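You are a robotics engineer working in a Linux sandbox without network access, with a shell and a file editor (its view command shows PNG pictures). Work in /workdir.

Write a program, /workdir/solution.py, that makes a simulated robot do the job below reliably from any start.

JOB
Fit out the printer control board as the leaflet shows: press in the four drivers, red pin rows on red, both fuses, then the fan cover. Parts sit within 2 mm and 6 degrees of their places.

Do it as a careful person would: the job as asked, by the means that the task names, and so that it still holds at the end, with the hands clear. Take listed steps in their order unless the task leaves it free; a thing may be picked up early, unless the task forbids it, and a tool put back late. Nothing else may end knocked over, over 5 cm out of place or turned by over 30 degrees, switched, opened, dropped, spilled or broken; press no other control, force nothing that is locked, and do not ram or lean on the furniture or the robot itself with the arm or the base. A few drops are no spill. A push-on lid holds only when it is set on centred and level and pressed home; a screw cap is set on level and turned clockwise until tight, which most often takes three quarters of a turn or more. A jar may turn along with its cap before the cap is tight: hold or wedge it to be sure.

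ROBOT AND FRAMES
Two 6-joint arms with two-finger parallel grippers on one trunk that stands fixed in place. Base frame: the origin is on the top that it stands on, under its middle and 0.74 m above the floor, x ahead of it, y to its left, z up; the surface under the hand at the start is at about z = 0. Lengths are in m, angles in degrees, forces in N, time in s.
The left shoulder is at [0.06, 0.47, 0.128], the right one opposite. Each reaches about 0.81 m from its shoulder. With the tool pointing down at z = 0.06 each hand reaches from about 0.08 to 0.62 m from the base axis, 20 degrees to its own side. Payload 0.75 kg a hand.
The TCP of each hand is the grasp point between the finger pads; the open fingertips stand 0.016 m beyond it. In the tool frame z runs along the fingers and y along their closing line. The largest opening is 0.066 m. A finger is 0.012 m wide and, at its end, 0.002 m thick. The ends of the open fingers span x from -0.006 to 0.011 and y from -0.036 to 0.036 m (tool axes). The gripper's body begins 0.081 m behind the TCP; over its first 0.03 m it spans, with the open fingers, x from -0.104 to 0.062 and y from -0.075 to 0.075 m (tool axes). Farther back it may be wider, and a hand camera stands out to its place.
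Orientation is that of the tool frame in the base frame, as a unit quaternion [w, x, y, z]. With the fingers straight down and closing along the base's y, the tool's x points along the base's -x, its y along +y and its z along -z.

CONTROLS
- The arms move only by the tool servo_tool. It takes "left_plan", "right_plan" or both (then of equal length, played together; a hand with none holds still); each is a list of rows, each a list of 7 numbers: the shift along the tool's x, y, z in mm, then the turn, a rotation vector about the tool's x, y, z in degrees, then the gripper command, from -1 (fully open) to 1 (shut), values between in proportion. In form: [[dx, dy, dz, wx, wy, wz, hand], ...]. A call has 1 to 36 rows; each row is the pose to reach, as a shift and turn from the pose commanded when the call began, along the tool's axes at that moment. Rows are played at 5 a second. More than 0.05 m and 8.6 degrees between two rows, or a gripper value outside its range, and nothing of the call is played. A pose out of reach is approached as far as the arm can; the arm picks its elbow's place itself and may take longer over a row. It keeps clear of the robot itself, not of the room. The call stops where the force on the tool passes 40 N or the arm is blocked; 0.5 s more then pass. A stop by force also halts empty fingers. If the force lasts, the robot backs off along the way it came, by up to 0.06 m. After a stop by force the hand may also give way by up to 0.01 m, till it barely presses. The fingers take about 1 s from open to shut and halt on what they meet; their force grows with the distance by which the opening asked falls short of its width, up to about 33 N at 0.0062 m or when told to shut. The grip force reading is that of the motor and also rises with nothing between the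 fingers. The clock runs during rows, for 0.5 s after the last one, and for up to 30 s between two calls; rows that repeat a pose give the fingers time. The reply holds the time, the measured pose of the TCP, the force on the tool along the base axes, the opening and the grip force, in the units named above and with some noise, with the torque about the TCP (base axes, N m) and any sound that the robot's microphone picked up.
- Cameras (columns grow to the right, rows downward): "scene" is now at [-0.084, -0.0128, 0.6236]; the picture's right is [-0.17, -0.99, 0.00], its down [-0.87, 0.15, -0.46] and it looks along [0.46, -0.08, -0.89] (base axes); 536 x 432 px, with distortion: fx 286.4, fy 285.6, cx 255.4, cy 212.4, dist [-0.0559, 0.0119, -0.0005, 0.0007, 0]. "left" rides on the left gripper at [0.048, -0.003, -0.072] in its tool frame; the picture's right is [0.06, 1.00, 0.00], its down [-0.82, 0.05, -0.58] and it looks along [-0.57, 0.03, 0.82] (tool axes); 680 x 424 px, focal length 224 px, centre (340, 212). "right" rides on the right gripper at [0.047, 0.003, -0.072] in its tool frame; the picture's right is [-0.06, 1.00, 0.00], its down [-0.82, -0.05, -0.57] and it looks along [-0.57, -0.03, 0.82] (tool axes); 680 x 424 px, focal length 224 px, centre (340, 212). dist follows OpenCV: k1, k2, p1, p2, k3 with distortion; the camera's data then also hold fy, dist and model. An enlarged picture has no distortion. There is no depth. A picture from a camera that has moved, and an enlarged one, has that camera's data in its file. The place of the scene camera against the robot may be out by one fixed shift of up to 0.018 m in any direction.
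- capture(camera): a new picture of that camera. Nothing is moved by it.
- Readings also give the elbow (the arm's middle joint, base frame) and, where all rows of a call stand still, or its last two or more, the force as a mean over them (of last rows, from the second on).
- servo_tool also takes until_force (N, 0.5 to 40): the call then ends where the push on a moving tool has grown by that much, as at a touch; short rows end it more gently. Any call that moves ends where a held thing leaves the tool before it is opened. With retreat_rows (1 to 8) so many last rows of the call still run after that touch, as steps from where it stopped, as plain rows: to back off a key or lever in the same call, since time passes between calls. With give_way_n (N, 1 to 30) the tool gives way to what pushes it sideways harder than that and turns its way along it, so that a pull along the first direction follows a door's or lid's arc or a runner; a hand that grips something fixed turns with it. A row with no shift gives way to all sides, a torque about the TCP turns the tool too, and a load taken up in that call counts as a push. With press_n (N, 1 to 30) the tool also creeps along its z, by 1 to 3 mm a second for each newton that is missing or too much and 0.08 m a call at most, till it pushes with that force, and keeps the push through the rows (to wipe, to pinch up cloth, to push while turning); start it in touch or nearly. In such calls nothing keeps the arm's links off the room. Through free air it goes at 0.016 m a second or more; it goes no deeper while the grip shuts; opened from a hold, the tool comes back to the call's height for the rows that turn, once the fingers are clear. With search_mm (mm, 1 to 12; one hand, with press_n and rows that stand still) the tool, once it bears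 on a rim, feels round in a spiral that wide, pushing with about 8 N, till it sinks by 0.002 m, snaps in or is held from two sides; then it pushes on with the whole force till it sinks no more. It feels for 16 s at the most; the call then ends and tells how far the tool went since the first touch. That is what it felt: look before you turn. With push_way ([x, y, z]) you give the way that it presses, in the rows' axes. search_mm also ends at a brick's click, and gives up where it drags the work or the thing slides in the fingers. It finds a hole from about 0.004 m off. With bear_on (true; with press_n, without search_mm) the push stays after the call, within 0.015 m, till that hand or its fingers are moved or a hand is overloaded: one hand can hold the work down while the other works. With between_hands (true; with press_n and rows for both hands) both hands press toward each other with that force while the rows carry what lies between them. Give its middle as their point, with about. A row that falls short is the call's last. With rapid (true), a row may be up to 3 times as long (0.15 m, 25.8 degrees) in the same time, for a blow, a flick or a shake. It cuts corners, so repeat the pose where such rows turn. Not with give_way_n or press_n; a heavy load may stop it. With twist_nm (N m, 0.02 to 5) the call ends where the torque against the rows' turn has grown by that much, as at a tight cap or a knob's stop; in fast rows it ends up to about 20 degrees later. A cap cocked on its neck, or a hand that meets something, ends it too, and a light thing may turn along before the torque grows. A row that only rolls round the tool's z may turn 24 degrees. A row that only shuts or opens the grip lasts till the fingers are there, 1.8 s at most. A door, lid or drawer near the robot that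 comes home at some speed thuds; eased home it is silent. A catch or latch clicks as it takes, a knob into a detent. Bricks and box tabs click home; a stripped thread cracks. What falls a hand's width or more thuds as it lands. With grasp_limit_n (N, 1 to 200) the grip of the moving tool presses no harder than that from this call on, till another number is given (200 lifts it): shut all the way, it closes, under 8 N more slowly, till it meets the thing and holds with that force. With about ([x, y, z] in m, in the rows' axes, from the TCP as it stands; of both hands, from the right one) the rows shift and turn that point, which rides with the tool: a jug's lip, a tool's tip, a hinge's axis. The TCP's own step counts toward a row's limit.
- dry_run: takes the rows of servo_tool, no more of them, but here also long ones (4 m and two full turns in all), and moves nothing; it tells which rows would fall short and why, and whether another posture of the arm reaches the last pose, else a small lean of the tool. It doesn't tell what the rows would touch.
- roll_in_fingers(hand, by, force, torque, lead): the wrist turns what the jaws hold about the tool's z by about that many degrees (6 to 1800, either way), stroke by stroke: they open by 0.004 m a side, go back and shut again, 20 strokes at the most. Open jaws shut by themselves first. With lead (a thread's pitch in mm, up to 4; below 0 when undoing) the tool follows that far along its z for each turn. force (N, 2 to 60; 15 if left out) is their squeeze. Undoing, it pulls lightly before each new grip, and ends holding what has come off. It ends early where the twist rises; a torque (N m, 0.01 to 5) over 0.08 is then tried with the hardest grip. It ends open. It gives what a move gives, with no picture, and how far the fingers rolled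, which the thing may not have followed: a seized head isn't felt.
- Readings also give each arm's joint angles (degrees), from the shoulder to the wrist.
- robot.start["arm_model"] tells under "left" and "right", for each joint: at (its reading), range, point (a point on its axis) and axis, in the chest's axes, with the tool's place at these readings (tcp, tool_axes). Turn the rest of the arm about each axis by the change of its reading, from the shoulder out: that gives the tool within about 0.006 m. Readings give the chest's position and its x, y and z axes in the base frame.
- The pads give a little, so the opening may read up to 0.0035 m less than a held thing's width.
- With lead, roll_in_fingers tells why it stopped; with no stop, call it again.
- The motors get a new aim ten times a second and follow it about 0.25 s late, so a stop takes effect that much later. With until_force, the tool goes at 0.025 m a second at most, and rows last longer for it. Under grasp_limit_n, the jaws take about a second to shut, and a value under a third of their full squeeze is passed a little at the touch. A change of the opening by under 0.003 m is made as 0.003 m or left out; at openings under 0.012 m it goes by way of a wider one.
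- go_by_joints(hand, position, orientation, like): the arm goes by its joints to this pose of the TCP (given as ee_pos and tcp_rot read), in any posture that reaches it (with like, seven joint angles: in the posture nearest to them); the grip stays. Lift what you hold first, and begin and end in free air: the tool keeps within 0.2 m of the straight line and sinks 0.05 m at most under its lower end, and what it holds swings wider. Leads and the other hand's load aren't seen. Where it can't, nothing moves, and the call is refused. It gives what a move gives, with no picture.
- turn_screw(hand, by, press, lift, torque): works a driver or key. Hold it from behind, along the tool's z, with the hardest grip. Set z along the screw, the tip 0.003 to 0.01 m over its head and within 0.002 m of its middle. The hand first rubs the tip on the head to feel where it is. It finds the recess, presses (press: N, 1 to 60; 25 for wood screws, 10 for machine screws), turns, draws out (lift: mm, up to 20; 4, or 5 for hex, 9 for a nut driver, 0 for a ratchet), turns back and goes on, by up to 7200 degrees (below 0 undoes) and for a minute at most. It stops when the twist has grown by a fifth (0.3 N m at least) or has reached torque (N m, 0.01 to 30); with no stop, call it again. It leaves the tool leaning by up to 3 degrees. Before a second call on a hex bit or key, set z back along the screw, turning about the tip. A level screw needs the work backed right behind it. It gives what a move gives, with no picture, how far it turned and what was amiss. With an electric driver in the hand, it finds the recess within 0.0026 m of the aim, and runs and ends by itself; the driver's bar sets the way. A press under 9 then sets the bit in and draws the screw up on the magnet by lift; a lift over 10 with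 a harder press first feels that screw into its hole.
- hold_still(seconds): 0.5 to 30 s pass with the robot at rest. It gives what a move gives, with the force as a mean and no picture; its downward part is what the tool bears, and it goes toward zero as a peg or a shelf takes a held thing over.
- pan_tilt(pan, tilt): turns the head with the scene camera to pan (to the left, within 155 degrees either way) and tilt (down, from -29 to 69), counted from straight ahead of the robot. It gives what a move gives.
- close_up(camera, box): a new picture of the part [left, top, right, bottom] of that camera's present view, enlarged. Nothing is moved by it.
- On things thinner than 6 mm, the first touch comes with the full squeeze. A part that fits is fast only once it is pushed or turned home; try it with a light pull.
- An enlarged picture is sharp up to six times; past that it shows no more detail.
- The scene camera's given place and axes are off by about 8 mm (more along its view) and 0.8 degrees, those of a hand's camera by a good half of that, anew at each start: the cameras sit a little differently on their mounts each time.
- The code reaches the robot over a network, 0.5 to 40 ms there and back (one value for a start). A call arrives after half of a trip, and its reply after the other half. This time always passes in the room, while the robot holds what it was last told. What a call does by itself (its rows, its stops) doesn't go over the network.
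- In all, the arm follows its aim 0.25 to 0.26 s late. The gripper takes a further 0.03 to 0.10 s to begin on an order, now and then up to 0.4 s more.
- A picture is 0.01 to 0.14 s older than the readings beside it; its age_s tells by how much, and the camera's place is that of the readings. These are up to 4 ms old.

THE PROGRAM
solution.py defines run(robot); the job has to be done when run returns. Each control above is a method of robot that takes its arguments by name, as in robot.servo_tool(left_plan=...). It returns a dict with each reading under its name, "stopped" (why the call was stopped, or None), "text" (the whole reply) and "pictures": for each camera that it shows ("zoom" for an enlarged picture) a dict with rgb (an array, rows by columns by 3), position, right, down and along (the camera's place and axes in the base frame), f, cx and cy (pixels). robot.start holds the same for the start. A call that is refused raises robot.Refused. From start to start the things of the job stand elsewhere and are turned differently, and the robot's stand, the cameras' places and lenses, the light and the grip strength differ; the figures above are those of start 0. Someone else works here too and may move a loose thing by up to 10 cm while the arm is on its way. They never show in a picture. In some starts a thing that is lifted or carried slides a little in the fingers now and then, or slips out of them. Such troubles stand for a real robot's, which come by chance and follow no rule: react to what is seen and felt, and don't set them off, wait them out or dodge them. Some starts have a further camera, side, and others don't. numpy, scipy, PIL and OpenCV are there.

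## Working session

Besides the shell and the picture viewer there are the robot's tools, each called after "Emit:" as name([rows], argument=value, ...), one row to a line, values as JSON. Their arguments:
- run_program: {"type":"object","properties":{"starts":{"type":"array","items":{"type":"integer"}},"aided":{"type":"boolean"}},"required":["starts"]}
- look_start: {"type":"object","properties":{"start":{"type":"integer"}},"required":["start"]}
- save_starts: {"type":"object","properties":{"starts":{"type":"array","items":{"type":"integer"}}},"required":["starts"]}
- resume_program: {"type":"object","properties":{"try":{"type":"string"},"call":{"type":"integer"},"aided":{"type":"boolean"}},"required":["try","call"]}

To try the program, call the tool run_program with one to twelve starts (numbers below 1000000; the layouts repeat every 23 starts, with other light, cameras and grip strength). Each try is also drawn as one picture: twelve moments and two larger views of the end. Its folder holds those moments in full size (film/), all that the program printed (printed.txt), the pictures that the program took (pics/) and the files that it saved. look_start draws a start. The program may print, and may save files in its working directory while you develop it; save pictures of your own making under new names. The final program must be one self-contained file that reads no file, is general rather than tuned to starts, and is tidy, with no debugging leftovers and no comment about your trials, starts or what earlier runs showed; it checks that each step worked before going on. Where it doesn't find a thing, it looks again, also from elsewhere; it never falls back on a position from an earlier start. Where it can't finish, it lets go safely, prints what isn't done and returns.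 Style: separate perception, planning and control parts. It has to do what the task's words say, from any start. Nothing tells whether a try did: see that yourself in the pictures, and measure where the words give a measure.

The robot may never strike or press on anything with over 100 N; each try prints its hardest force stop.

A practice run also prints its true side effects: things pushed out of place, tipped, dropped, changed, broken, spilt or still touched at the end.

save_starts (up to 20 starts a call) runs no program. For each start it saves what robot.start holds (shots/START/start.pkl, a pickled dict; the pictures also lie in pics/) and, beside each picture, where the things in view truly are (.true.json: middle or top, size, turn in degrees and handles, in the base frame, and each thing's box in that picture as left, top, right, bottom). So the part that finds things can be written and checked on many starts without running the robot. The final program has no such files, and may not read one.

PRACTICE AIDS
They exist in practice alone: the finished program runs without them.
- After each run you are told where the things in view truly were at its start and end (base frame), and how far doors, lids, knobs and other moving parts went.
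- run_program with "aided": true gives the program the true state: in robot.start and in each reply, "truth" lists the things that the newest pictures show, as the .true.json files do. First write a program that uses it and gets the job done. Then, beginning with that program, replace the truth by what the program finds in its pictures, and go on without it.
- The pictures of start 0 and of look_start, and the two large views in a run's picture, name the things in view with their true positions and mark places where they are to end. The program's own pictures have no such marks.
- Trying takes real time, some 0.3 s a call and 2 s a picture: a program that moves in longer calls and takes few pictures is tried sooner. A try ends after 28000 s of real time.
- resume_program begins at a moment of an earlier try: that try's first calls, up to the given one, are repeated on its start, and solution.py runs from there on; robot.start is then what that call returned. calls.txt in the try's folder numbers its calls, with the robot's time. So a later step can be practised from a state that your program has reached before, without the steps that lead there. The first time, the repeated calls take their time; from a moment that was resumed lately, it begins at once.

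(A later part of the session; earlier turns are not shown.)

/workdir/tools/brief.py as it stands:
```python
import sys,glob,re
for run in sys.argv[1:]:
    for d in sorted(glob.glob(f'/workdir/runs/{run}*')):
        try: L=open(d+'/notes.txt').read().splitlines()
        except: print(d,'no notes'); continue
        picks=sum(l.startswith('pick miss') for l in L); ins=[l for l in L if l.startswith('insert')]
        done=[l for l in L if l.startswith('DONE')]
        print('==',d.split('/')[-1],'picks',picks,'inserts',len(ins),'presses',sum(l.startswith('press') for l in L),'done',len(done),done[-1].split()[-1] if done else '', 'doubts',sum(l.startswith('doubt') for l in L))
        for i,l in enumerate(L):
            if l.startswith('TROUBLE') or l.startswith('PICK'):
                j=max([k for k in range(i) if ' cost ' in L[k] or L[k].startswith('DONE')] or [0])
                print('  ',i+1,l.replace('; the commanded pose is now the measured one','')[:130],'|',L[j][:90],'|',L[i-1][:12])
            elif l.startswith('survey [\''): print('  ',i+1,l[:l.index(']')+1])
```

Emit:
run_program(starts=[300,301,303,305,307,311])

```text
start 300: the program ran to its end; ended at 1481 s after 1107 calls; force stops 0; side effects: none; picture: runs/067_start300/film.png
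truly, at the start (base frame, m): white motor driver middle [0.17, -0.349, 0.008], turned -122.0 degrees; white motor driver middle [0.457, -0.218, 0.008], turned -30.0 degrees; purple motor driver middle [0.35, -0.257, 0.008], turned 174.0 degrees; green motor driver middle [0.461, -0.033, 0.008], turned -70.0 degrees; red blade fuse middle [0.334, -0.126, 0.007], turned -28.0 degrees; blue blade fuse middle [0.416, -0.034, 0.002], turned -81.0 degrees; fan cover middle [0.376, 0.127, 0.024], turned -9.0 degrees; hot end clamp middle [0.425, 0.44, 0.013], turned -90.0 degrees; hot end fan middle [0.425, 0.515, 0.005], turned -90.0 degrees; hot end middle [0.403, 0.375, 0.011], turned -90.0 degrees; carriage back plate middle [0.31, 0.515, 0.027], turned -90.0 degrees; fan guard middle [0.425, 0.587, 0.004], turned -90.0 degrees; print head leaflet middle [0.619, 0.515, 0.133], turned -90.0 degrees; fan shroud middle [0.39, 0.31, 0.023], turned -90.0 degrees; thumb nut middle [0.39, 0.65, 0.007], turned 90.0 degrees; wheel spacer middle [0.217, 0.493, 0.005], turned 90.0 degrees
truly, at the end (base frame, m): white motor driver middle [0.17, -0.349, 0.008], turned -122.0 degrees; white motor driver middle [0.457, -0.218, 0.008], turned -30.0 degrees; purple motor driver middle [0.35, -0.257, 0.008], turned 174.0 degrees; green motor driver middle [0.461, -0.033, 0.008], turned -70.0 degrees; red blade fuse middle [0.217, 0.036, 0.002], turned 63.0 degrees; blue blade fuse middle [0.416, -0.034, 0.002], turned -81.0 degrees; fan cover middle [0.376, 0.127, 0.024], turned -9.0 degrees; wheel spacer middle [0.217, 0.449, 0.005], turned 90.0 degrees; carriage front plate middle [0.27, 0.325, 0.014], turned -90.0 degrees; wheel spacer middle [0.217, 0.493, 0.005], turned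 90.0 degrees; carriage back plate middle [0.31, 0.515, 0.027], turned -90.0 degrees; hot end middle [0.403, 0.375, 0.011], turned -90.0 degrees; wheel spacer middle [0.217, 0.537, 0.005], turned 90.0 degrees; hot end clamp middle [0.425, 0.44, 0.013], turned -90.0 degrees; fan shroud middle [0.39, 0.31, 0.023], turned -90.0 degrees; wheel spacer middle [0.217, 0.581, 0.005], turned 90.0 degrees
Looking again: the red fuse is not in the fingers
Looking again: the red fuse is not where it was
Looking again: the red fuse is not where it was
Looking again: the red fuse is not where it was
Looking again: the red fuse is not where it was
Looking again: the red fuse is not where it was
Looking again: the red fuse is not where it was
Looking again: the red fuse is not where it was
Looking again: the red fuse is not where it was
Looking again: the red fuse is not in the fingers
Looking again: the red fuse is not in the fingers
Not done: 10 A fuse, 15 A fuse

start 301: the program ran to its end; ended at 1165 s after 921 calls; force stops 0; side effects: none; picture: runs/067_start301/film.png
truly, at the start (base frame, m): white motor driver middle [0.45, -0.282, 0.008], turned -46.0 degrees; white motor driver middle [0.116, -0.171, 0.008], turned 47.0 degrees; purple motor driver middle [0.112, -0.004, 0.008], turned 103.0 degrees; green motor driver middle [0.245, -0.317, 0.008], turned 65.0 degrees; red blade fuse middle [0.314, -0.186, 0.002], turned 126.0 degrees; blue blade fuse middle [0.462, -0.048, 0.002], turned -180.0 degrees; fan cover middle [0.419, 0.093, 0.024], turned 117.0 degrees; fuse holder middle [0.235, -0.198, 0.006], turned -90.0 degrees; control board leaflet middle [0.614, 0.029, 0.133], turned -91.0 degrees; yellow air duct middle [0.364,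 0.231, 0.011], turned -90.0 degrees; green air duct middle [0.42, 0.241, 0.011], turned -90.0 degrees; fan shroud middle [0.39, 0.31, 0.023], turned -90.0 degrees; carriage front plate middle [0.27, 0.325, 0.014], turned -90.0 degrees; hot end middle [0.403, 0.375, 0.011], turned -90.0 degrees
truly, at the end (base frame, m): white motor driver middle [0.45, -0.282, 0.008], turned -46.0 degrees; white motor driver middle [0.116, -0.171, 0.008], turned 47.0 degrees; purple motor driver middle [0.112, -0.004, 0.008], turned 103.0 degrees; green motor driver middle [0.245, -0.317, 0.008], turned 65.0 degrees; red blade fuse middle [0.276, 0.015, 0.022], turned 90.0 degrees; blue blade fuse middle [0.276, -0.025, 0.022], turned -90.0 degrees; fan cover middle [0.419, 0.093, 0.024], turned 117.0 degrees; wheel spacer middle [0.217, 0.449, 0.005], turned 90.0 degrees; carriage front plate middle [0.27, 0.325, 0.014], turned -90.0 degrees; wheel spacer middle [0.217, 0.493, 0.005], turned 90.0 degrees; carriage back plate middle [0.31, 0.515, 0.027], turned -90.0 degrees; hot end middle [0.403, 0.375, 0.011], turned -90.0 degrees; wheel spacer middle [0.217, 0.537, 0.005], turned 90.0 degrees; hot end clamp middle [0.425, 0.44, 0.013], turned -90.0 degrees; fan shroud middle [0.39, 0.31, 0.023], turned -90.0 degrees; wheel spacer middle [0.217, 0.581, 0.005], turned 90.0 degrees
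Looking again: the red fuse is not in the fingers
Looking again: the red fuse is not in the fingers
Looking again: the red fuse is not in the fingers
Looking again: the blue fuse is not in the fingers
Looking again: the blue fuse is not in the fingers
Looking again: the blue fuse is not in the fingers
All parts are pressed home.

start 303: the program ran to its end; ended at 2512 s after 1602 calls; force stops 0; side effects: none; picture: runs/067_start303/film.png
truly, at the start (base frame, m): white motor driver middle [0.186, -0.239, 0.008], turned 58.0 degrees; white motor driver middle [0.409, -0.21, 0.008], turned -5.0 degrees; purple motor driver middle [0.427, 0.118, 0.008], turned -91.0 degrees; green motor driver middle [0.226, 0.019, 0.008], turned -131.0 degrees; red blade fuse middle [0.196, -0.049, 0.002], turned 132.0 degrees; blue blade fuse middle [0.377, 0.071, 0.006], turned 4.0 degrees; fan cover middle [0.186, 0.186, 0.024], turned 75.0 degrees; yellow air duct middle [0.364, 0.281, 0.011], turned -90.0 degrees; green air duct middle [0.42, 0.291, 0.011], turned -90.0 degrees; fuse holder middle [0.235, -0.148, 0.006], turned -90.0 degrees; fan shroud middle [0.39, 0.36, 0.023], turned -90.0 degrees; carriage front plate middle [0.27, 0.375, 0.014], turned -90.0 degrees; hot end middle [0.403, 0.425, 0.011], turned -90.0 degrees; control board leaflet middle [0.598, 0.057, 0.133], turned -94.0 degrees; hot end clamp middle [0.425, 0.49, 0.013], turned -90.0 degrees; carriage back plate middle [0.31, 0.565, 0.027], turned -90.0 degrees
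truly, at the end (base frame, m): white motor driver middle [0.186, -0.239, 0.008], turned 58.0 degrees; white motor driver middle [0.409, -0.21, 0.008], turned -5.0 degrees; purple motor driver middle [0.427, 0.118, 0.008], turned -91.0 degrees; green motor driver middle [0.226, 0.019, 0.008], turned -131.0 degrees; red blade fuse middle [0.328, 0.054, 0.02], turned 85.0 degrees; fan cover middle [0.186, 0.186, 0.024], turned 75.0 degrees; carriage front plate middle [0.27, 0.375, 0.014], turned -90.0 degrees; fan shroud middle [0.39, 0.36, 0.023], turned -90.0 degrees; hot end middle [0.403, 0.425, 0.011], turned -90.0 degrees; carriage back plate middle [0.31, 0.565, 0.027], turned -90.0 degrees; yellow air duct middle [0.364, 0.281, 0.011], turned -90.0 degrees; hot end clamp middle [0.425, 0.49, 0.013], turned -90.0 degrees; green air duct middle [0.42, 0.291, 0.011], turned -90.0 degrees; hot end fan middle [0.425, 0.565, 0.005], turned -90.0 degrees; fan guard middle [0.425, 0.637, 0.004], turned -90.0 degrees; fuse holder middle [0.235, -0.148, 0.006], turned -90.0 degrees
Looking again: the red fuse is not in the fingers
Looking again: the red fuse is not in the fingers
Looking again: the red fuse was not found
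Looking again: the red fuse was not found
Looking again: the red fuse is not where it was
Looking again: the red fuse was not found
Looking again: the red fuse is not where it was
Looking again: the red fuse is not where it was
Looking again: the red fuse is not where it was
Looking again: the red fuse is not where it was
Looking again: the red fuse is not where it was
Looking again: the red fuse was not found
Not done: 10 A fuse, 15 A fuse

start 305: the program ran to its end; ended at 2585 s after 1690 calls; force stops 0; side effects: none; picture: runs/067_start305/film.png
truly, at the start (base frame, m): white motor driver middle [0.317, -0.173, 0.008], turned -134.0 degrees; white motor driver middle [0.395, -0.279, 0.008], turned -34.0 degrees; purple motor driver middle [0.187, -0.107, 0.008], turned -49.0 degrees; green motor driver middle [0.383, -0.198, 0.008], turned 88.0 degrees; red blade fuse middle [0.141, -0.193, 0.002], turned -176.0 degrees; blue blade fuse middle [0.309, 0.115, 0.002], turned 35.0 degrees; fan cover middle [0.192, 0.118, 0.024], turned -173.0 degrees; fuse holder middle [0.235, -0.198, 0.006], turned -90.0 degrees; yellow air duct middle [0.364, 0.231, 0.011], turned -90.0 degrees; control board leaflet middle [0.582, -0.043, 0.133], turned -93.0 degrees; green air duct middle [0.42, 0.241, 0.011], turned -90.0 degrees; fan shroud middle [0.39, 0.31, 0.023], turned -90.0 degrees; carriage front plate middle [0.27, 0.325, 0.014], turned -90.0 degrees; hot end middle [0.403, 0.375, 0.011], turned -90.0 degrees
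truly, at the end (base frame, m): white motor driver middle [0.317, -0.173, 0.008], turned -134.0 degrees; white motor driver middle [0.395, -0.279, 0.008], turned -34.0 degrees; purple motor driver middle [0.187, -0.107, 0.008], turned -49.0 degrees; green motor driver middle [0.383, -0.198, 0.008], turned 88.0 degrees; red blade fuse middle [0.276, 0.015, 0.022], turned 90.0 degrees; blue blade fuse middle [0.277, -0.004, 0.022], turned 91.0 degrees; fan cover middle [0.162, 0.201, 0.024], turned -171.0 degrees; wheel spacer middle [0.217, 0.449, 0.005], turned 90.0 degrees; carriage front plate middle [0.27, 0.325, 0.014], turned -90.0 degrees; carriage back plate middle [0.31, 0.515, 0.027], turned -90.0 degrees; hot end middle [0.403, 0.375, 0.011], turned -90.0 degrees; hot end clamp middle [0.425, 0.44, 0.013], turned -90.0 degrees; fan shroud middle [0.39, 0.31, 0.023], turned -90.0 degrees; yellow air duct middle [0.364, 0.231, 0.011], turned -90.0 degrees; fuse holder middle [0.235, -0.198, 0.006], turned -90.0 degrees; green air duct middle [0.42, 0.241, 0.011], turned -90.0 degrees
Looking again: the red fuse is not in the fingers
Looking again: the red fuse is not in the fingers
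Looking again: the red fuse is not in the fingers
Looking again: the blue fuse is not in the fingers
Looking again: the blue fuse is not in the fingers
Looking again: the blue fuse is not in the fingers
Looking again: the blue fuse was not found
Looking again: the blue fuse cannot be reached
Looking again: the blue fuse is not where it was
Looking again: the blue fuse was not found
Looking again: the blue fuse was not found
Looking again: the blue fuse is not where it was
Looking again: the blue fuse is not where it was
Looking again: the blue fuse cannot be reached
Not done: 15 A fuse

start 307: the program ran to its end; ended at 2320 s after 1784 calls; force stops 0; side effects: none; picture: runs/067_start307/film.png
truly, at the start (base frame, m): white motor driver middle [0.34, -0.32, 0.008], turned -102.0 degrees; white motor driver middle [0.136, -0.319, 0.008], turned 4.0 degrees; purple motor driver middle [0.196, -0.324, 0.008], turned 8.0 degrees; green motor driver middle [0.329, -0.229, 0.008], turned -83.0 degrees; red blade fuse middle [0.131, -0.24, 0.002], turned 20.0 degrees; blue blade fuse middle [0.173, -0.079, 0.002], turned 66.0 degrees; fan cover middle [0.248, 0.12, 0.024], turned 160.0 degrees; hot end fan middle [0.425, 0.465, 0.005], turned -90.0 degrees; hot end clamp middle [0.425, 0.39, 0.013], turned -90.0 degrees; carriage back plate middle [0.31, 0.465, 0.027], turned -90.0 degrees; fan guard middle [0.425, 0.537, 0.004], turned -90.0 degrees; print head leaflet middle [0.619, 0.465, 0.133], turned -90.0 degrees; thumb nut middle [0.39, 0.6, 0.007], turned 90.0 degrees; hot end middle [0.403, 0.325, 0.011], turned -90.0 degrees; thumb nut middle [0.337, 0.6, 0.007], turned 90.0 degrees; carriage wheel middle [0.281, 0.6, 0.005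], turned 90.0 degrees
truly, at the end (base frame, m): white motor driver middle [0.34, -0.32, 0.008], turned -102.0 degrees; white motor driver middle [0.136, -0.319, 0.008], turned 4.0 degrees; purple motor driver middle [0.196, -0.324, 0.008], turned 8.0 degrees; green motor driver middle [0.329, -0.229, 0.008], turned -83.0 degrees; red blade fuse middle [0.276, -0.035, 0.022], turned -90.0 degrees; blue blade fuse middle [0.276, -0.075, 0.022], turned -90.0 degrees; fan cover middle [0.097, 0.202, 0.024], turned 70.0 degrees; carriage back plate middle [0.31, 0.465, 0.027], turned -90.0 degrees; wheel spacer middle [0.217, 0.399, 0.005], turned 90.0 degrees; wheel spacer middle [0.217, 0.443, 0.005], turned 90.0 degrees; wheel spacer middle [0.217, 0.487, 0.005], turned 90.0 degrees; wheel spacer middle [0.217, 0.531, 0.005], turned 90.0 degrees; carriage front plate middle [0.27, 0.275, 0.014], turned -90.0 degrees; hot end clamp middle [0.425, 0.39, 0.013], turned -90.0 degrees; hot end middle [0.403, 0.325, 0.011], turned -90.0 degrees; hot end fan middle [0.425, 0.465, 0.005], turned -90.0 degrees
Looking again: the red fuse is not in the fingers
Looking again: the red fuse is not in the fingers
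Looking again: the red fuse is not where it was
Looking again: the red fuse is not where it was
Looking again: the red fuse is not where it was
Looking again: the red fuse is not where it was
Looking again: the red fuse is not in the fingers
Looking again: the blue fuse is not in the fingers
Looking again: the right arm stopped: stopped in row 31 (right hand): the held thing left the tool; the commanded pose is now the measured one
Looking again: the blue fuse is not in the fingers
Looking again: the blue fuse is not in the fingers
All parts are pressed home.

start 311: the program ran to its end; ended at 2120 s after 1600 calls; force stops 0; side effects: none; picture: runs/067_start311/film.png
truly, at the start (base frame, m): white motor driver middle [0.316, -0.26, 0.008], turned 131.0 degrees; white motor driver middle [0.138, -0.076, 0.008], turned 77.0 degrees; purple motor driver middle [0.458, -0.179, 0.008], turned -154.0 degrees; green motor driver middle [0.065, -0.12, 0.008], turned -178.0 degrees; red blade fuse middle [0.477, -0.111, 0.002], turned -79.0 degrees; blue blade fuse middle [0.181, -0.211, 0.002], turned -152.0 degrees; fan cover middle [0.271, 0.048, 0.029], turned 29.0 degrees; yellow air duct middle [0.364, 0.231, 0.011], turned -90.0 degrees; green air duct middle [0.42, 0.241, 0.011], turned -90.0 degrees; fuse holder middle [0.235, -0.198, 0.006], turned -90.0 degrees; fan shroud middle [0.39, 0.31, 0.023], turned -90.0 degrees; control board leaflet middle [0.612, -0.084, 0.133], turned -90.0 degrees; carriage front plate middle [0.27, 0.325, 0.014], turned -90.0 degrees; hot end middle [0.403, 0.375, 0.011], turned -90.0 degrees; hot end clamp middle [0.425, 0.44, 0.013], turned -90.0 degrees
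truly, at the end (base frame, m): white motor driver middle [0.316, -0.26, 0.008], turned 131.0 degrees; white motor driver middle [0.138, -0.076, 0.008], turned 77.0 degrees; purple motor driver middle [0.458, -0.179, 0.008], turned -154.0 degrees; green motor driver middle [0.065, -0.12, 0.008], turned -178.0 degrees; red blade fuse middle [0.267, -0.014, 0.021], turned 94.0 degrees; blue blade fuse middle [0.181, -0.211, 0.002], turned -152.0 degrees; fan cover middle [0.254, -0.378, 0.029], turned 91.0 degrees; wheel spacer middle [0.217, 0.449, 0.005], turned 90.0 degrees; wheel spacer middle [0.217, 0.493, 0.005], turned 90.0 degrees; carriage back plate middle [0.31, 0.515, 0.027], turned -90.0 degrees; carriage front plate middle [0.27, 0.325, 0.014], turned -90.0 degrees; wheel spacer middle [0.217, 0.537, 0.005], turned 90.0 degrees; hot end middle [0.403, 0.375, 0.011], turned -90.0 degrees; hot end clamp middle [0.425, 0.44, 0.013], turned -90.0 degrees; fan shroud middle [0.39, 0.31, 0.023], turned -90.0 degrees; wheel spacer middle [0.217, 0.581, 0.005], turned 90.0 degrees
Looking again: the left arm stopped: stopped in row 8 (left hand): the held thing left the tool; the commanded pose is now the measured one
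Looking again: the red fuse is not in the fingers
Looking again: the red fuse is not where it was
Looking again: the red fuse is not where it was
Looking again: the red fuse is not where it was
Looking again: the red fuse is not where it was
Looking again: the red fuse is not where it was
Looking again: the red fuse is not where it was
Looking again: the red fuse is not where it was
Looking again: the red fuse is not where it was
Looking again: the red fuse is not where it was
Looking again: the red fuse is not where it was
Not done: 10 A fuse, 15 A fuse
```

```bash
cd /workdir; python3 tools/brief.py 067 | cut -c1-170 | head -150; wc -l src/*.py
```

```text
== 067_start300 picks 0 inserts 0 presses 0 done 0  doubts 19
   7 PICK STALLED 22.197 2.013 | reF(329,-123,6.6;94,105) right grip0 tilt -31->-11 to reF(280,-380,2.2;0,87) cost 6.93 | cover 22.197
   21 TROUBLE 254.0 the red fuse is not in the fingers | reF(280,-380,2.2;0,87) right grip0 tilt -43->44 to SEAT cost 2.95 | DROPPED red 
   26 TROUBLE 362.1 the red fuse is not where it was | reF(267,-25,15.2;-173,43) left grip0 tilt -29->15 to reF(150,90,2.2;-40,87) cost 8.06 | reF(267,-25,
   31 TROUBLE 457.6 the red fuse is not where it was | reF(267,-25,15.0;-174,42) right grip0 tilt -26->19 to reF(150,140,2.2;80,87) cost 8.61 | reF(267,-25,
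   36 TROUBLE 562.3 the red fuse is not where it was | reF(267,-24,16.0;-168,42) left grip0 tilt -45->3 to reF(150,190,2.2;0,87) cost 8.07 | reF(267,-24,
   40 TROUBLE 651.9 the red fuse is not where it was | reF(267,-25,15.3;-172,44) left grip0 tilt -13->31 to reF(150,190,2.2;0,87) cost 9.69 | reF(267,-25,
   45 TROUBLE 763.6 the red fuse is not where it was | reF(266,-23,14.6;-167,45) right grip0 tilt 46->1 to reF(150,0,2.2;-120,87) cost 8.87 | reF(266,-23,
   50 TROUBLE 857.5 the red fuse is not where it was | reF(268,-24,17.1;-168,43) right grip0 tilt -15->35 to reF(150,190,2.2;80,87) cost 9.13 | reF(268,-24,
   55 TROUBLE 954.5 the red fuse is not where it was | reF(267,-25,14.7;-173,43) right grip0 tilt 29->-15 to reF(150,0,2.2;-120,87) cost 10.62 | reF(267,-25,
   63 PICK WIDTH 0.022 | reF(267,-25,15.9;-173,44) left grip0 tilt 9->51 to reF(150,190,2.2;0,87) cost 9.91 | cover 17.802
   74 TROUBLE 1151.7 the red fuse is not where it was | reF(200,181,2.2;40,87) left grip0 tilt -43->44 to SEAT cost 3.21 | reF(200,181,
   90 TROUBLE 1300.7 the red fuse is not in the fingers | reF(150,90,2.2;-41,87) left grip0 tilt -43->44 to SEAT cost 3.21 | DROPPED red 
   107 TROUBLE 1470.6 the red fuse is not in the fingers | reF(150,-1,2.2;-120,87) left grip0 tilt -43->44 to SEAT cost 3.35 | DROPPED red 
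== 067_start301 picks 0 inserts 2 presses 2 done 2 1155.5 doubts 6
   11 TROUBLE 198.0 the red fuse is not in the fingers | reF(319,-182,2.2;36,87) right grip0 tilt -43->44 to SEAT cost 3.18 | DROPPED red 
   26 TROUBLE 326.1 the red fuse is not in the fingers | reF(149,110,2.2;161,87) left grip0 tilt -43->44 to SEAT cost 2.95 | DROPPED red 
   33 PICK STALLED 17.077 2.374 | reF(298,-12,14.0;126,91) left grip0 tilt 35->31 to reF(150,160,2.2;180,87) cost 5.15 | cover 17.077
   47 TROUBLE 509.5 the red fuse is not in the fingers | reF(149,112,2.2;-140,87) left grip0 tilt -43->44 to SEAT cost 3.17 | DROPPED red 
   94 TROUBLE 787.8 the blue fuse is not in the fingers | blF(340,-380,2.2;60,87) right grip0 tilt -43->44 to SEAT cost 2.95 | DROPPED blue
   102 TROUBLE 877.6 the blue fuse is not in the fingers | blF(184,-28,2.2;89,87) right grip0 tilt -43->44 to SEAT cost 3.69 | DROPPED blue
   120 TROUBLE 1032.4 the blue fuse is not in the fingers | blF(150,109,2.2;-179,87) left grip0 tilt -43->44 to SEAT cost 2.95 | DROPPED blue
== 067_start303 picks 0 inserts 0 presses 0 done 0  doubts 131
   8 TROUBLE 181.7 the red fuse is not in the fingers | reF(204,-47,2.2;-139,87) left grip0 tilt -35->52 to SEAT cost 3.64 | DROPPED red 
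   15 PICK STALLED 11.394 2.653 | reF(314,83,14.1;-105,86) left grip0 tilt -34->-35 to reF(320,210,2.2;180,87) cost 5.85 | cover 11.394
   20 PICK STALLED 17.802 1.082 | reF(312,83,14.9;-124,88) left grip0 tilt 52->51 to reF(320,210,2.2;180,87) cost 6.51 | cover 17.802
   25 PICK STALLED 16.414 0.428 | reF(313,84,12.6;-115,88) left grip0 tilt 36->37 to reF(400,200,2.2;-120,87) cost 7.05 | cover 16.414
   39 TROUBLE 450.5 the red fuse is not in the fingers | reF(322,209,2.2;-180,87) left grip0 tilt -43->44 to SEAT cost 4.02 | DROPPED red 
   66 survey ['red fuse']
   67 TROUBLE 706.9 the red fuse was not found | reF(322,209,2.2;-180,87) left grip0 tilt -43->44 to SEAT cost 4.02 | survey ['red
   97 survey ['red fuse']
   98 TROUBLE 1027.5 the red fuse was not found | reF(322,209,2.2;-180,87) left grip0 tilt -43->44 to SEAT cost 4.02 | survey ['red
   102 TROUBLE 1145.8 the red fuse is not where it was | reF(338,-28,14.3;-86,82) right grip0 tilt 7->1 to reF(340,-160,2.2;-40,87) cost 10.24 | reF(338,-28,
   135 survey ['red fuse']
   136 TROUBLE 1447.3 the red fuse was not found | reF(338,-28,14.3;-86,82) right grip0 tilt 7->1 to reF(340,-160,2.2;-40,87) cost 10.24 | survey ['red
   140 TROUBLE 1545.0 the red fuse is not where it was | reF(338,-28,14.3;-86,82) right grip0 tilt 7->1 to reF(340,-160,2.2;-40,87) cost 10.24 | survey [] fa
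   144 TROUBLE 1657.8 the red fuse is not where it was | reF(338,-28,14.3;-86,82) right grip0 tilt 7->1 to reF(340,-160,2.2;-40,87) cost 10.24 | survey [] fa
   148 TROUBLE 1748.5 the red fuse is not where it was | reF(326,53,9.1;136,79) left grip2 tilt 14->3 to reF(400,200,2.2;-120,87) cost 13.24 | reF(326,53,9
   152 TROUBLE 1863.9 the red fuse is not where it was | reF(326,53,9.1;136,79) left grip2 tilt 14->3 to reF(400,200,2.2;-120,87) cost 13.24 | survey [] fa
   160 PICK WIDTH 0.011 | reF(332,54,19.2;-89,87) right grip2 tilt 45->5 to reF(340,-160,2.2;-40,87) cost 10.69 | cover 17.043
   165 PICK WIDTH 0.011 | reF(334,53,18.3;-94,90) right grip2 tilt 32->-9 to reF(340,-160,2.2;-40,87) cost 12.59 | cover 12.165
   170 PICK WIDTH 0.024 | reF(336,51,19.9;-91,88) right grip2 tilt 47->5 to reF(340,-160,2.2;-40,87) cost 13.39 | cover 17.043
   174 TROUBLE 2164.6 the red fuse is not where it was | reF(339,53,19.5;-115,99) left grip2 tilt 41->-5 to reF(400,200,2.2;-120,87) cost 12.27 | reF(339,53,1
   208 survey ['red fuse']
   209 TROUBLE 2499.2 the red fuse was not found | reF(339,53,19.5;-115,99) left grip2 tilt 41->-5 to reF(400,200,2.2;-120,87) cost 12.27 | survey ['red
== 067_start305 picks 0 inserts 1 presses 1 done 1 578.6 doubts 116
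   8 TROUBLE 178.7 the red fuse is not in the fingers | reF(136,-192,2.2;93,87) right grip0 tilt -43->44 to SEAT cost 2.95 | DROPPED red 
   16 TROUBLE 255.5 the red fuse is not in the fingers | reF(109,64,2.2;157,87) left grip0 tilt -35->52 to SEAT cost 3.40 | DROPPED red 
   32 TROUBLE 396.9 the red fuse is not in the fingers | reF(150,-12,2.2;58,87) left grip0 tilt -43->44 to SEAT cost 3.32 | DROPPED red 
   72 TROUBLE 618.4 the blue fuse is not in the fingers | blF(307,113,2.2;-55,87) right grip0 tilt -43->44 to SEAT cost 3.14 | DROPPED blue
   88 TROUBLE 759.0 the blue fuse is not in the fingers | blF(150,78,2.2;-161,87) left grip0 tilt -43->44 to SEAT cost 2.95 | DROPPED blue
   96 TROUBLE 858.2 the blue fuse is not in the fingers | blF(227,18,2.2;-134,87) right grip0 tilt -43->44 to SEAT cost 3.06 | DROPPED blue
   134 survey ['blue fuse']
   135 TROUBLE 1216.8 the blue fuse was not found | blF(227,18,2.2;-134,87) right grip0 tilt -43->44 to SEAT cost 3.06 | survey ['blu
   138 TROUBLE 1279.9 the blue fuse cannot be reached | blF(227,18,2.2;-134,87) right grip0 tilt -43->44 to SEAT cost 3.06 | survey [] fa
   142 TROUBLE 1392.8 the blue fuse is not where it was | blF(266,-2,11.6;-157,58) right grip2 tilt 57->12 to blF(230,-340,2.2;-120,87) cost 12.24 | blF(266,-2,1
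   179 survey ['blue fuse']
   180 TROUBLE 1763.0 the blue fuse was not found | blF(266,-2,11.6;-157,58) right grip2 tilt 57->12 to blF(230,-340,2.2;-120,87) cost 12.24 | survey ['blu
   188 PICK STALLED 4.343 0.0 | blF(276,-0,9.4;28,81) left grip2 tilt 12->12 to blF(150,80,2.2;120,87) cost 11.71 | cover 4.343 
   222 survey ['blue fuse']
   223 TROUBLE 2302.2 the blue fuse was not found | blF(276,-0,9.4;28,81) left grip2 tilt 12->12 to blF(150,80,2.2;120,87) cost 11.71 | survey ['blu
   227 TROUBLE 2390.7 the blue fuse is not where it was | blF(275,-2,9.2;-50,83) right grip2 tilt -18->-9 to blF(230,-340,2.2;120,87) cost 11.37 | blF(275,-2,9
   231 TROUBLE 2483.2 the blue fuse is not where it was | blF(275,2,11.0;-52,78) right grip2 tilt -13->12 to blF(150,80,2.2;120,87) cost 12.13 | blF(275,2,11
   234 TROUBLE 2539.9 the blue fuse cannot be reached | blF(275,2,11.0;-52,78) right grip2 tilt -13->12 to blF(150,80,2.2;120,87) cost 12.13 | survey [] gr
== 067_start307 picks 0 inserts 2 presses 2 done 2 2307.8 doubts 68
   15 TROUBLE 213.1 the red fuse is not in the fingers | reF(429,-381,2.2;100,87) right grip0 tilt -43->44 to SEAT cost 2.95 | DROPPED red 
   37 TROUBLE 376.6 the red fuse is not in the fingers | reF(279,121,2.2;20,87) left grip0 tilt -43->44 to SEAT cost 2.95 | DROPPED red 
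   56 TROUBLE 574.9 the red fuse is not where it was | reF(375,326,8.7;27,76) left grip0 tilt -8->7 to reF(240,120,2.2;40,87) cost 4.29 | reF(375,326,
   74 TROUBLE 736.8 the red fuse is not where it was | reF(375,327,7.0;36,81) left grip0 tilt 18->23 to reF(330,110,2.2;40,87) cost 4.72 | reF(375,327,
   90 TROUBLE 922.1 the red fuse is not where it was | reF(375,326,9.1;28,79) left grip0 tilt -18->-9 to reF(280,120,2.2;20,87) cost 5.02 | reF(375,326,
   109 TROUBLE 1118.5 the red fuse is not where it was | reF(340,99,2.2;-160,87) right grip0 tilt -43->44 to SEAT cost 3.00 | reF(340,99,2
   125 TROUBLE 1254.7 the red fuse is not in the fingers | reF(271,119,2.2;-139,87) right grip0 tilt -43->44 to SEAT cost 3.04 | DROPPED red 
   168 TROUBLE 1494.2 the blue fuse is not in the fingers | blF(172,-77,2.2;-24,87) right grip0 tilt -35->52 to SEAT cost 3.40 | DROPPED blue
   175 PICK STALLED 10.583 0.0 | blF(281,-95,15.1;-103,90) right grip0 tilt -38->-41 to blF(430,-380,2.2;140,87) cost 6.05 | cover 10.583
   180 PICK WIDTH 0.011 | blF(280,-95,14.6;-82,91) right grip2 tilt -4->-3 to blF(150,30,2.2;20,87) cost 6.35 | cover 20.636
   185 PICK WIDTH 0.0 | blF(280,-96,15.0;-94,90) left grip2 tilt 16->9 to blF(190,100,2.2;-120,87) cost 6.57 | cover 13.571
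   190 PICK STALLED 17.918 0.0 | blF(284,-95,13.0;-127,87) right grip0 tilt 21->21 to blF(190,100,2.2;20,87) cost 7.04 | cover 17.918
   195 PICK STALLED 13.181 0.082 | blF(285,-96,13.5;-115,88) left grip0 tilt 33->31 to blF(190,100,2.2;-120,87) cost 7.27 | cover 13.181
   201 TROUBLE 1792.0 the right arm stopped: stopped in row 31 (right hand): the held thing left the tool | blF(284,-96,13.0;-125,87) right grip2 tilt 21->16 to blF(190,1
   210 TROUBLE 1883.4 the blue fuse is not in the fingers | blF(179,-86,2.2;-44,87) right grip0 tilt -39->48 to SEAT cost 4.46 | DROPPED blue
   221 TROUBLE 2009.9 the blue fuse is not in the fingers | blF(379,47,2.2;-64,87) right grip0 tilt -43->44 to SEAT cost 3.99 | DROPPED blue
== 067_start311 picks 0 inserts 0 presses 0 done 0  doubts 136
   6 TROUBLE 168.6 the left arm stopped: stopped in row 8 (left hand): the held thing left the tool | faC(271,45,29.0;119,0) left grip0 tilt 0->0 to faC(150,180,29.0;40,0
   21 TROUBLE 299.0 the red fuse is not in the fingers | reF(474,-116,2.2;11,87) right grip0 tilt -39->48 to SEAT cost 3.37 | DROPPED red 
   41 TROUBLE 486.1 the red fuse is not where it was | reF(376,371,15.3;28,83) left grip0 tilt -4->3 to reF(150,180,2.2;160,87) cost 4.19 | reF(376,371,
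   60 TROUBLE 673.6 the red fuse is not where it was | reF(376,371,9.2;33,79) left grip0 tilt 20->27 to reF(150,180,2.2;20,87) cost 4.68 | reF(376,371,
   77 TROUBLE 862.9 the red fuse is not where it was | reF(376,371,9.4;31,79) left grip0 tilt -22->-13 to reF(150,180,2.2;180,87) cost 4.68 | reF(376,371,
   94 TROUBLE 1038.7 the red fuse is not where it was | reF(376,371,10.2;31,80) left grip0 tilt 7->11 to reF(150,180,2.2;20,87) cost 6.07 | reF(376,371,
   104 TROUBLE 1175.5 the red fuse is not where it was | reF(268,-17,21.4;4,87) left grip2 tilt 50->50 to reF(150,180,9.1;-16,87) cost 6.90 | reF(268,-17,
   121 TROUBLE 1341.5 the red fuse is not where it was | reF(376,371,9.7;38,79) left grip0 tilt -23->-13 to reF(150,180,2.2;180,87) cost 6.75 | reF(376,371,
   138 TROUBLE 1521.1 the red fuse is not where it was | reF(376,371,10.0;29,80) left grip0 tilt 24->31 to reF(150,180,2.2;20,87) cost 6.84 | reF(376,371,
   155 TROUBLE 1711.9 the red fuse is not where it was | reF(376,371,13.0;38,83) left grip0 tilt -11->-5 to reF(150,180,2.2;160,87) cost 7.95 | reF(376,371,
   172 TROUBLE 1911.7 the red fuse is not where it was | reF(376,371,8.7;31,78) left grip0 tilt 27->35 to reF(150,180,2.2;20,87) cost 8.33 | reF(376,371,
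   189 TROUBLE 2112.2 the red fuse is not where it was | reF(376,371,9.5;28,79) left grip0 tilt -22->-13 to reF(150,180,2.2;20,87) cost 8.86 | reF(376,371,
   167 src/a_geometry.py
   312 src/b_vision.py
   170 src/c_models.py
   220 src/d_cameras.py
   366 src/e_scene.py
   334 src/f_planning.py
   223 src/h_control.py
   519 src/i_job.py
  2311 total
```

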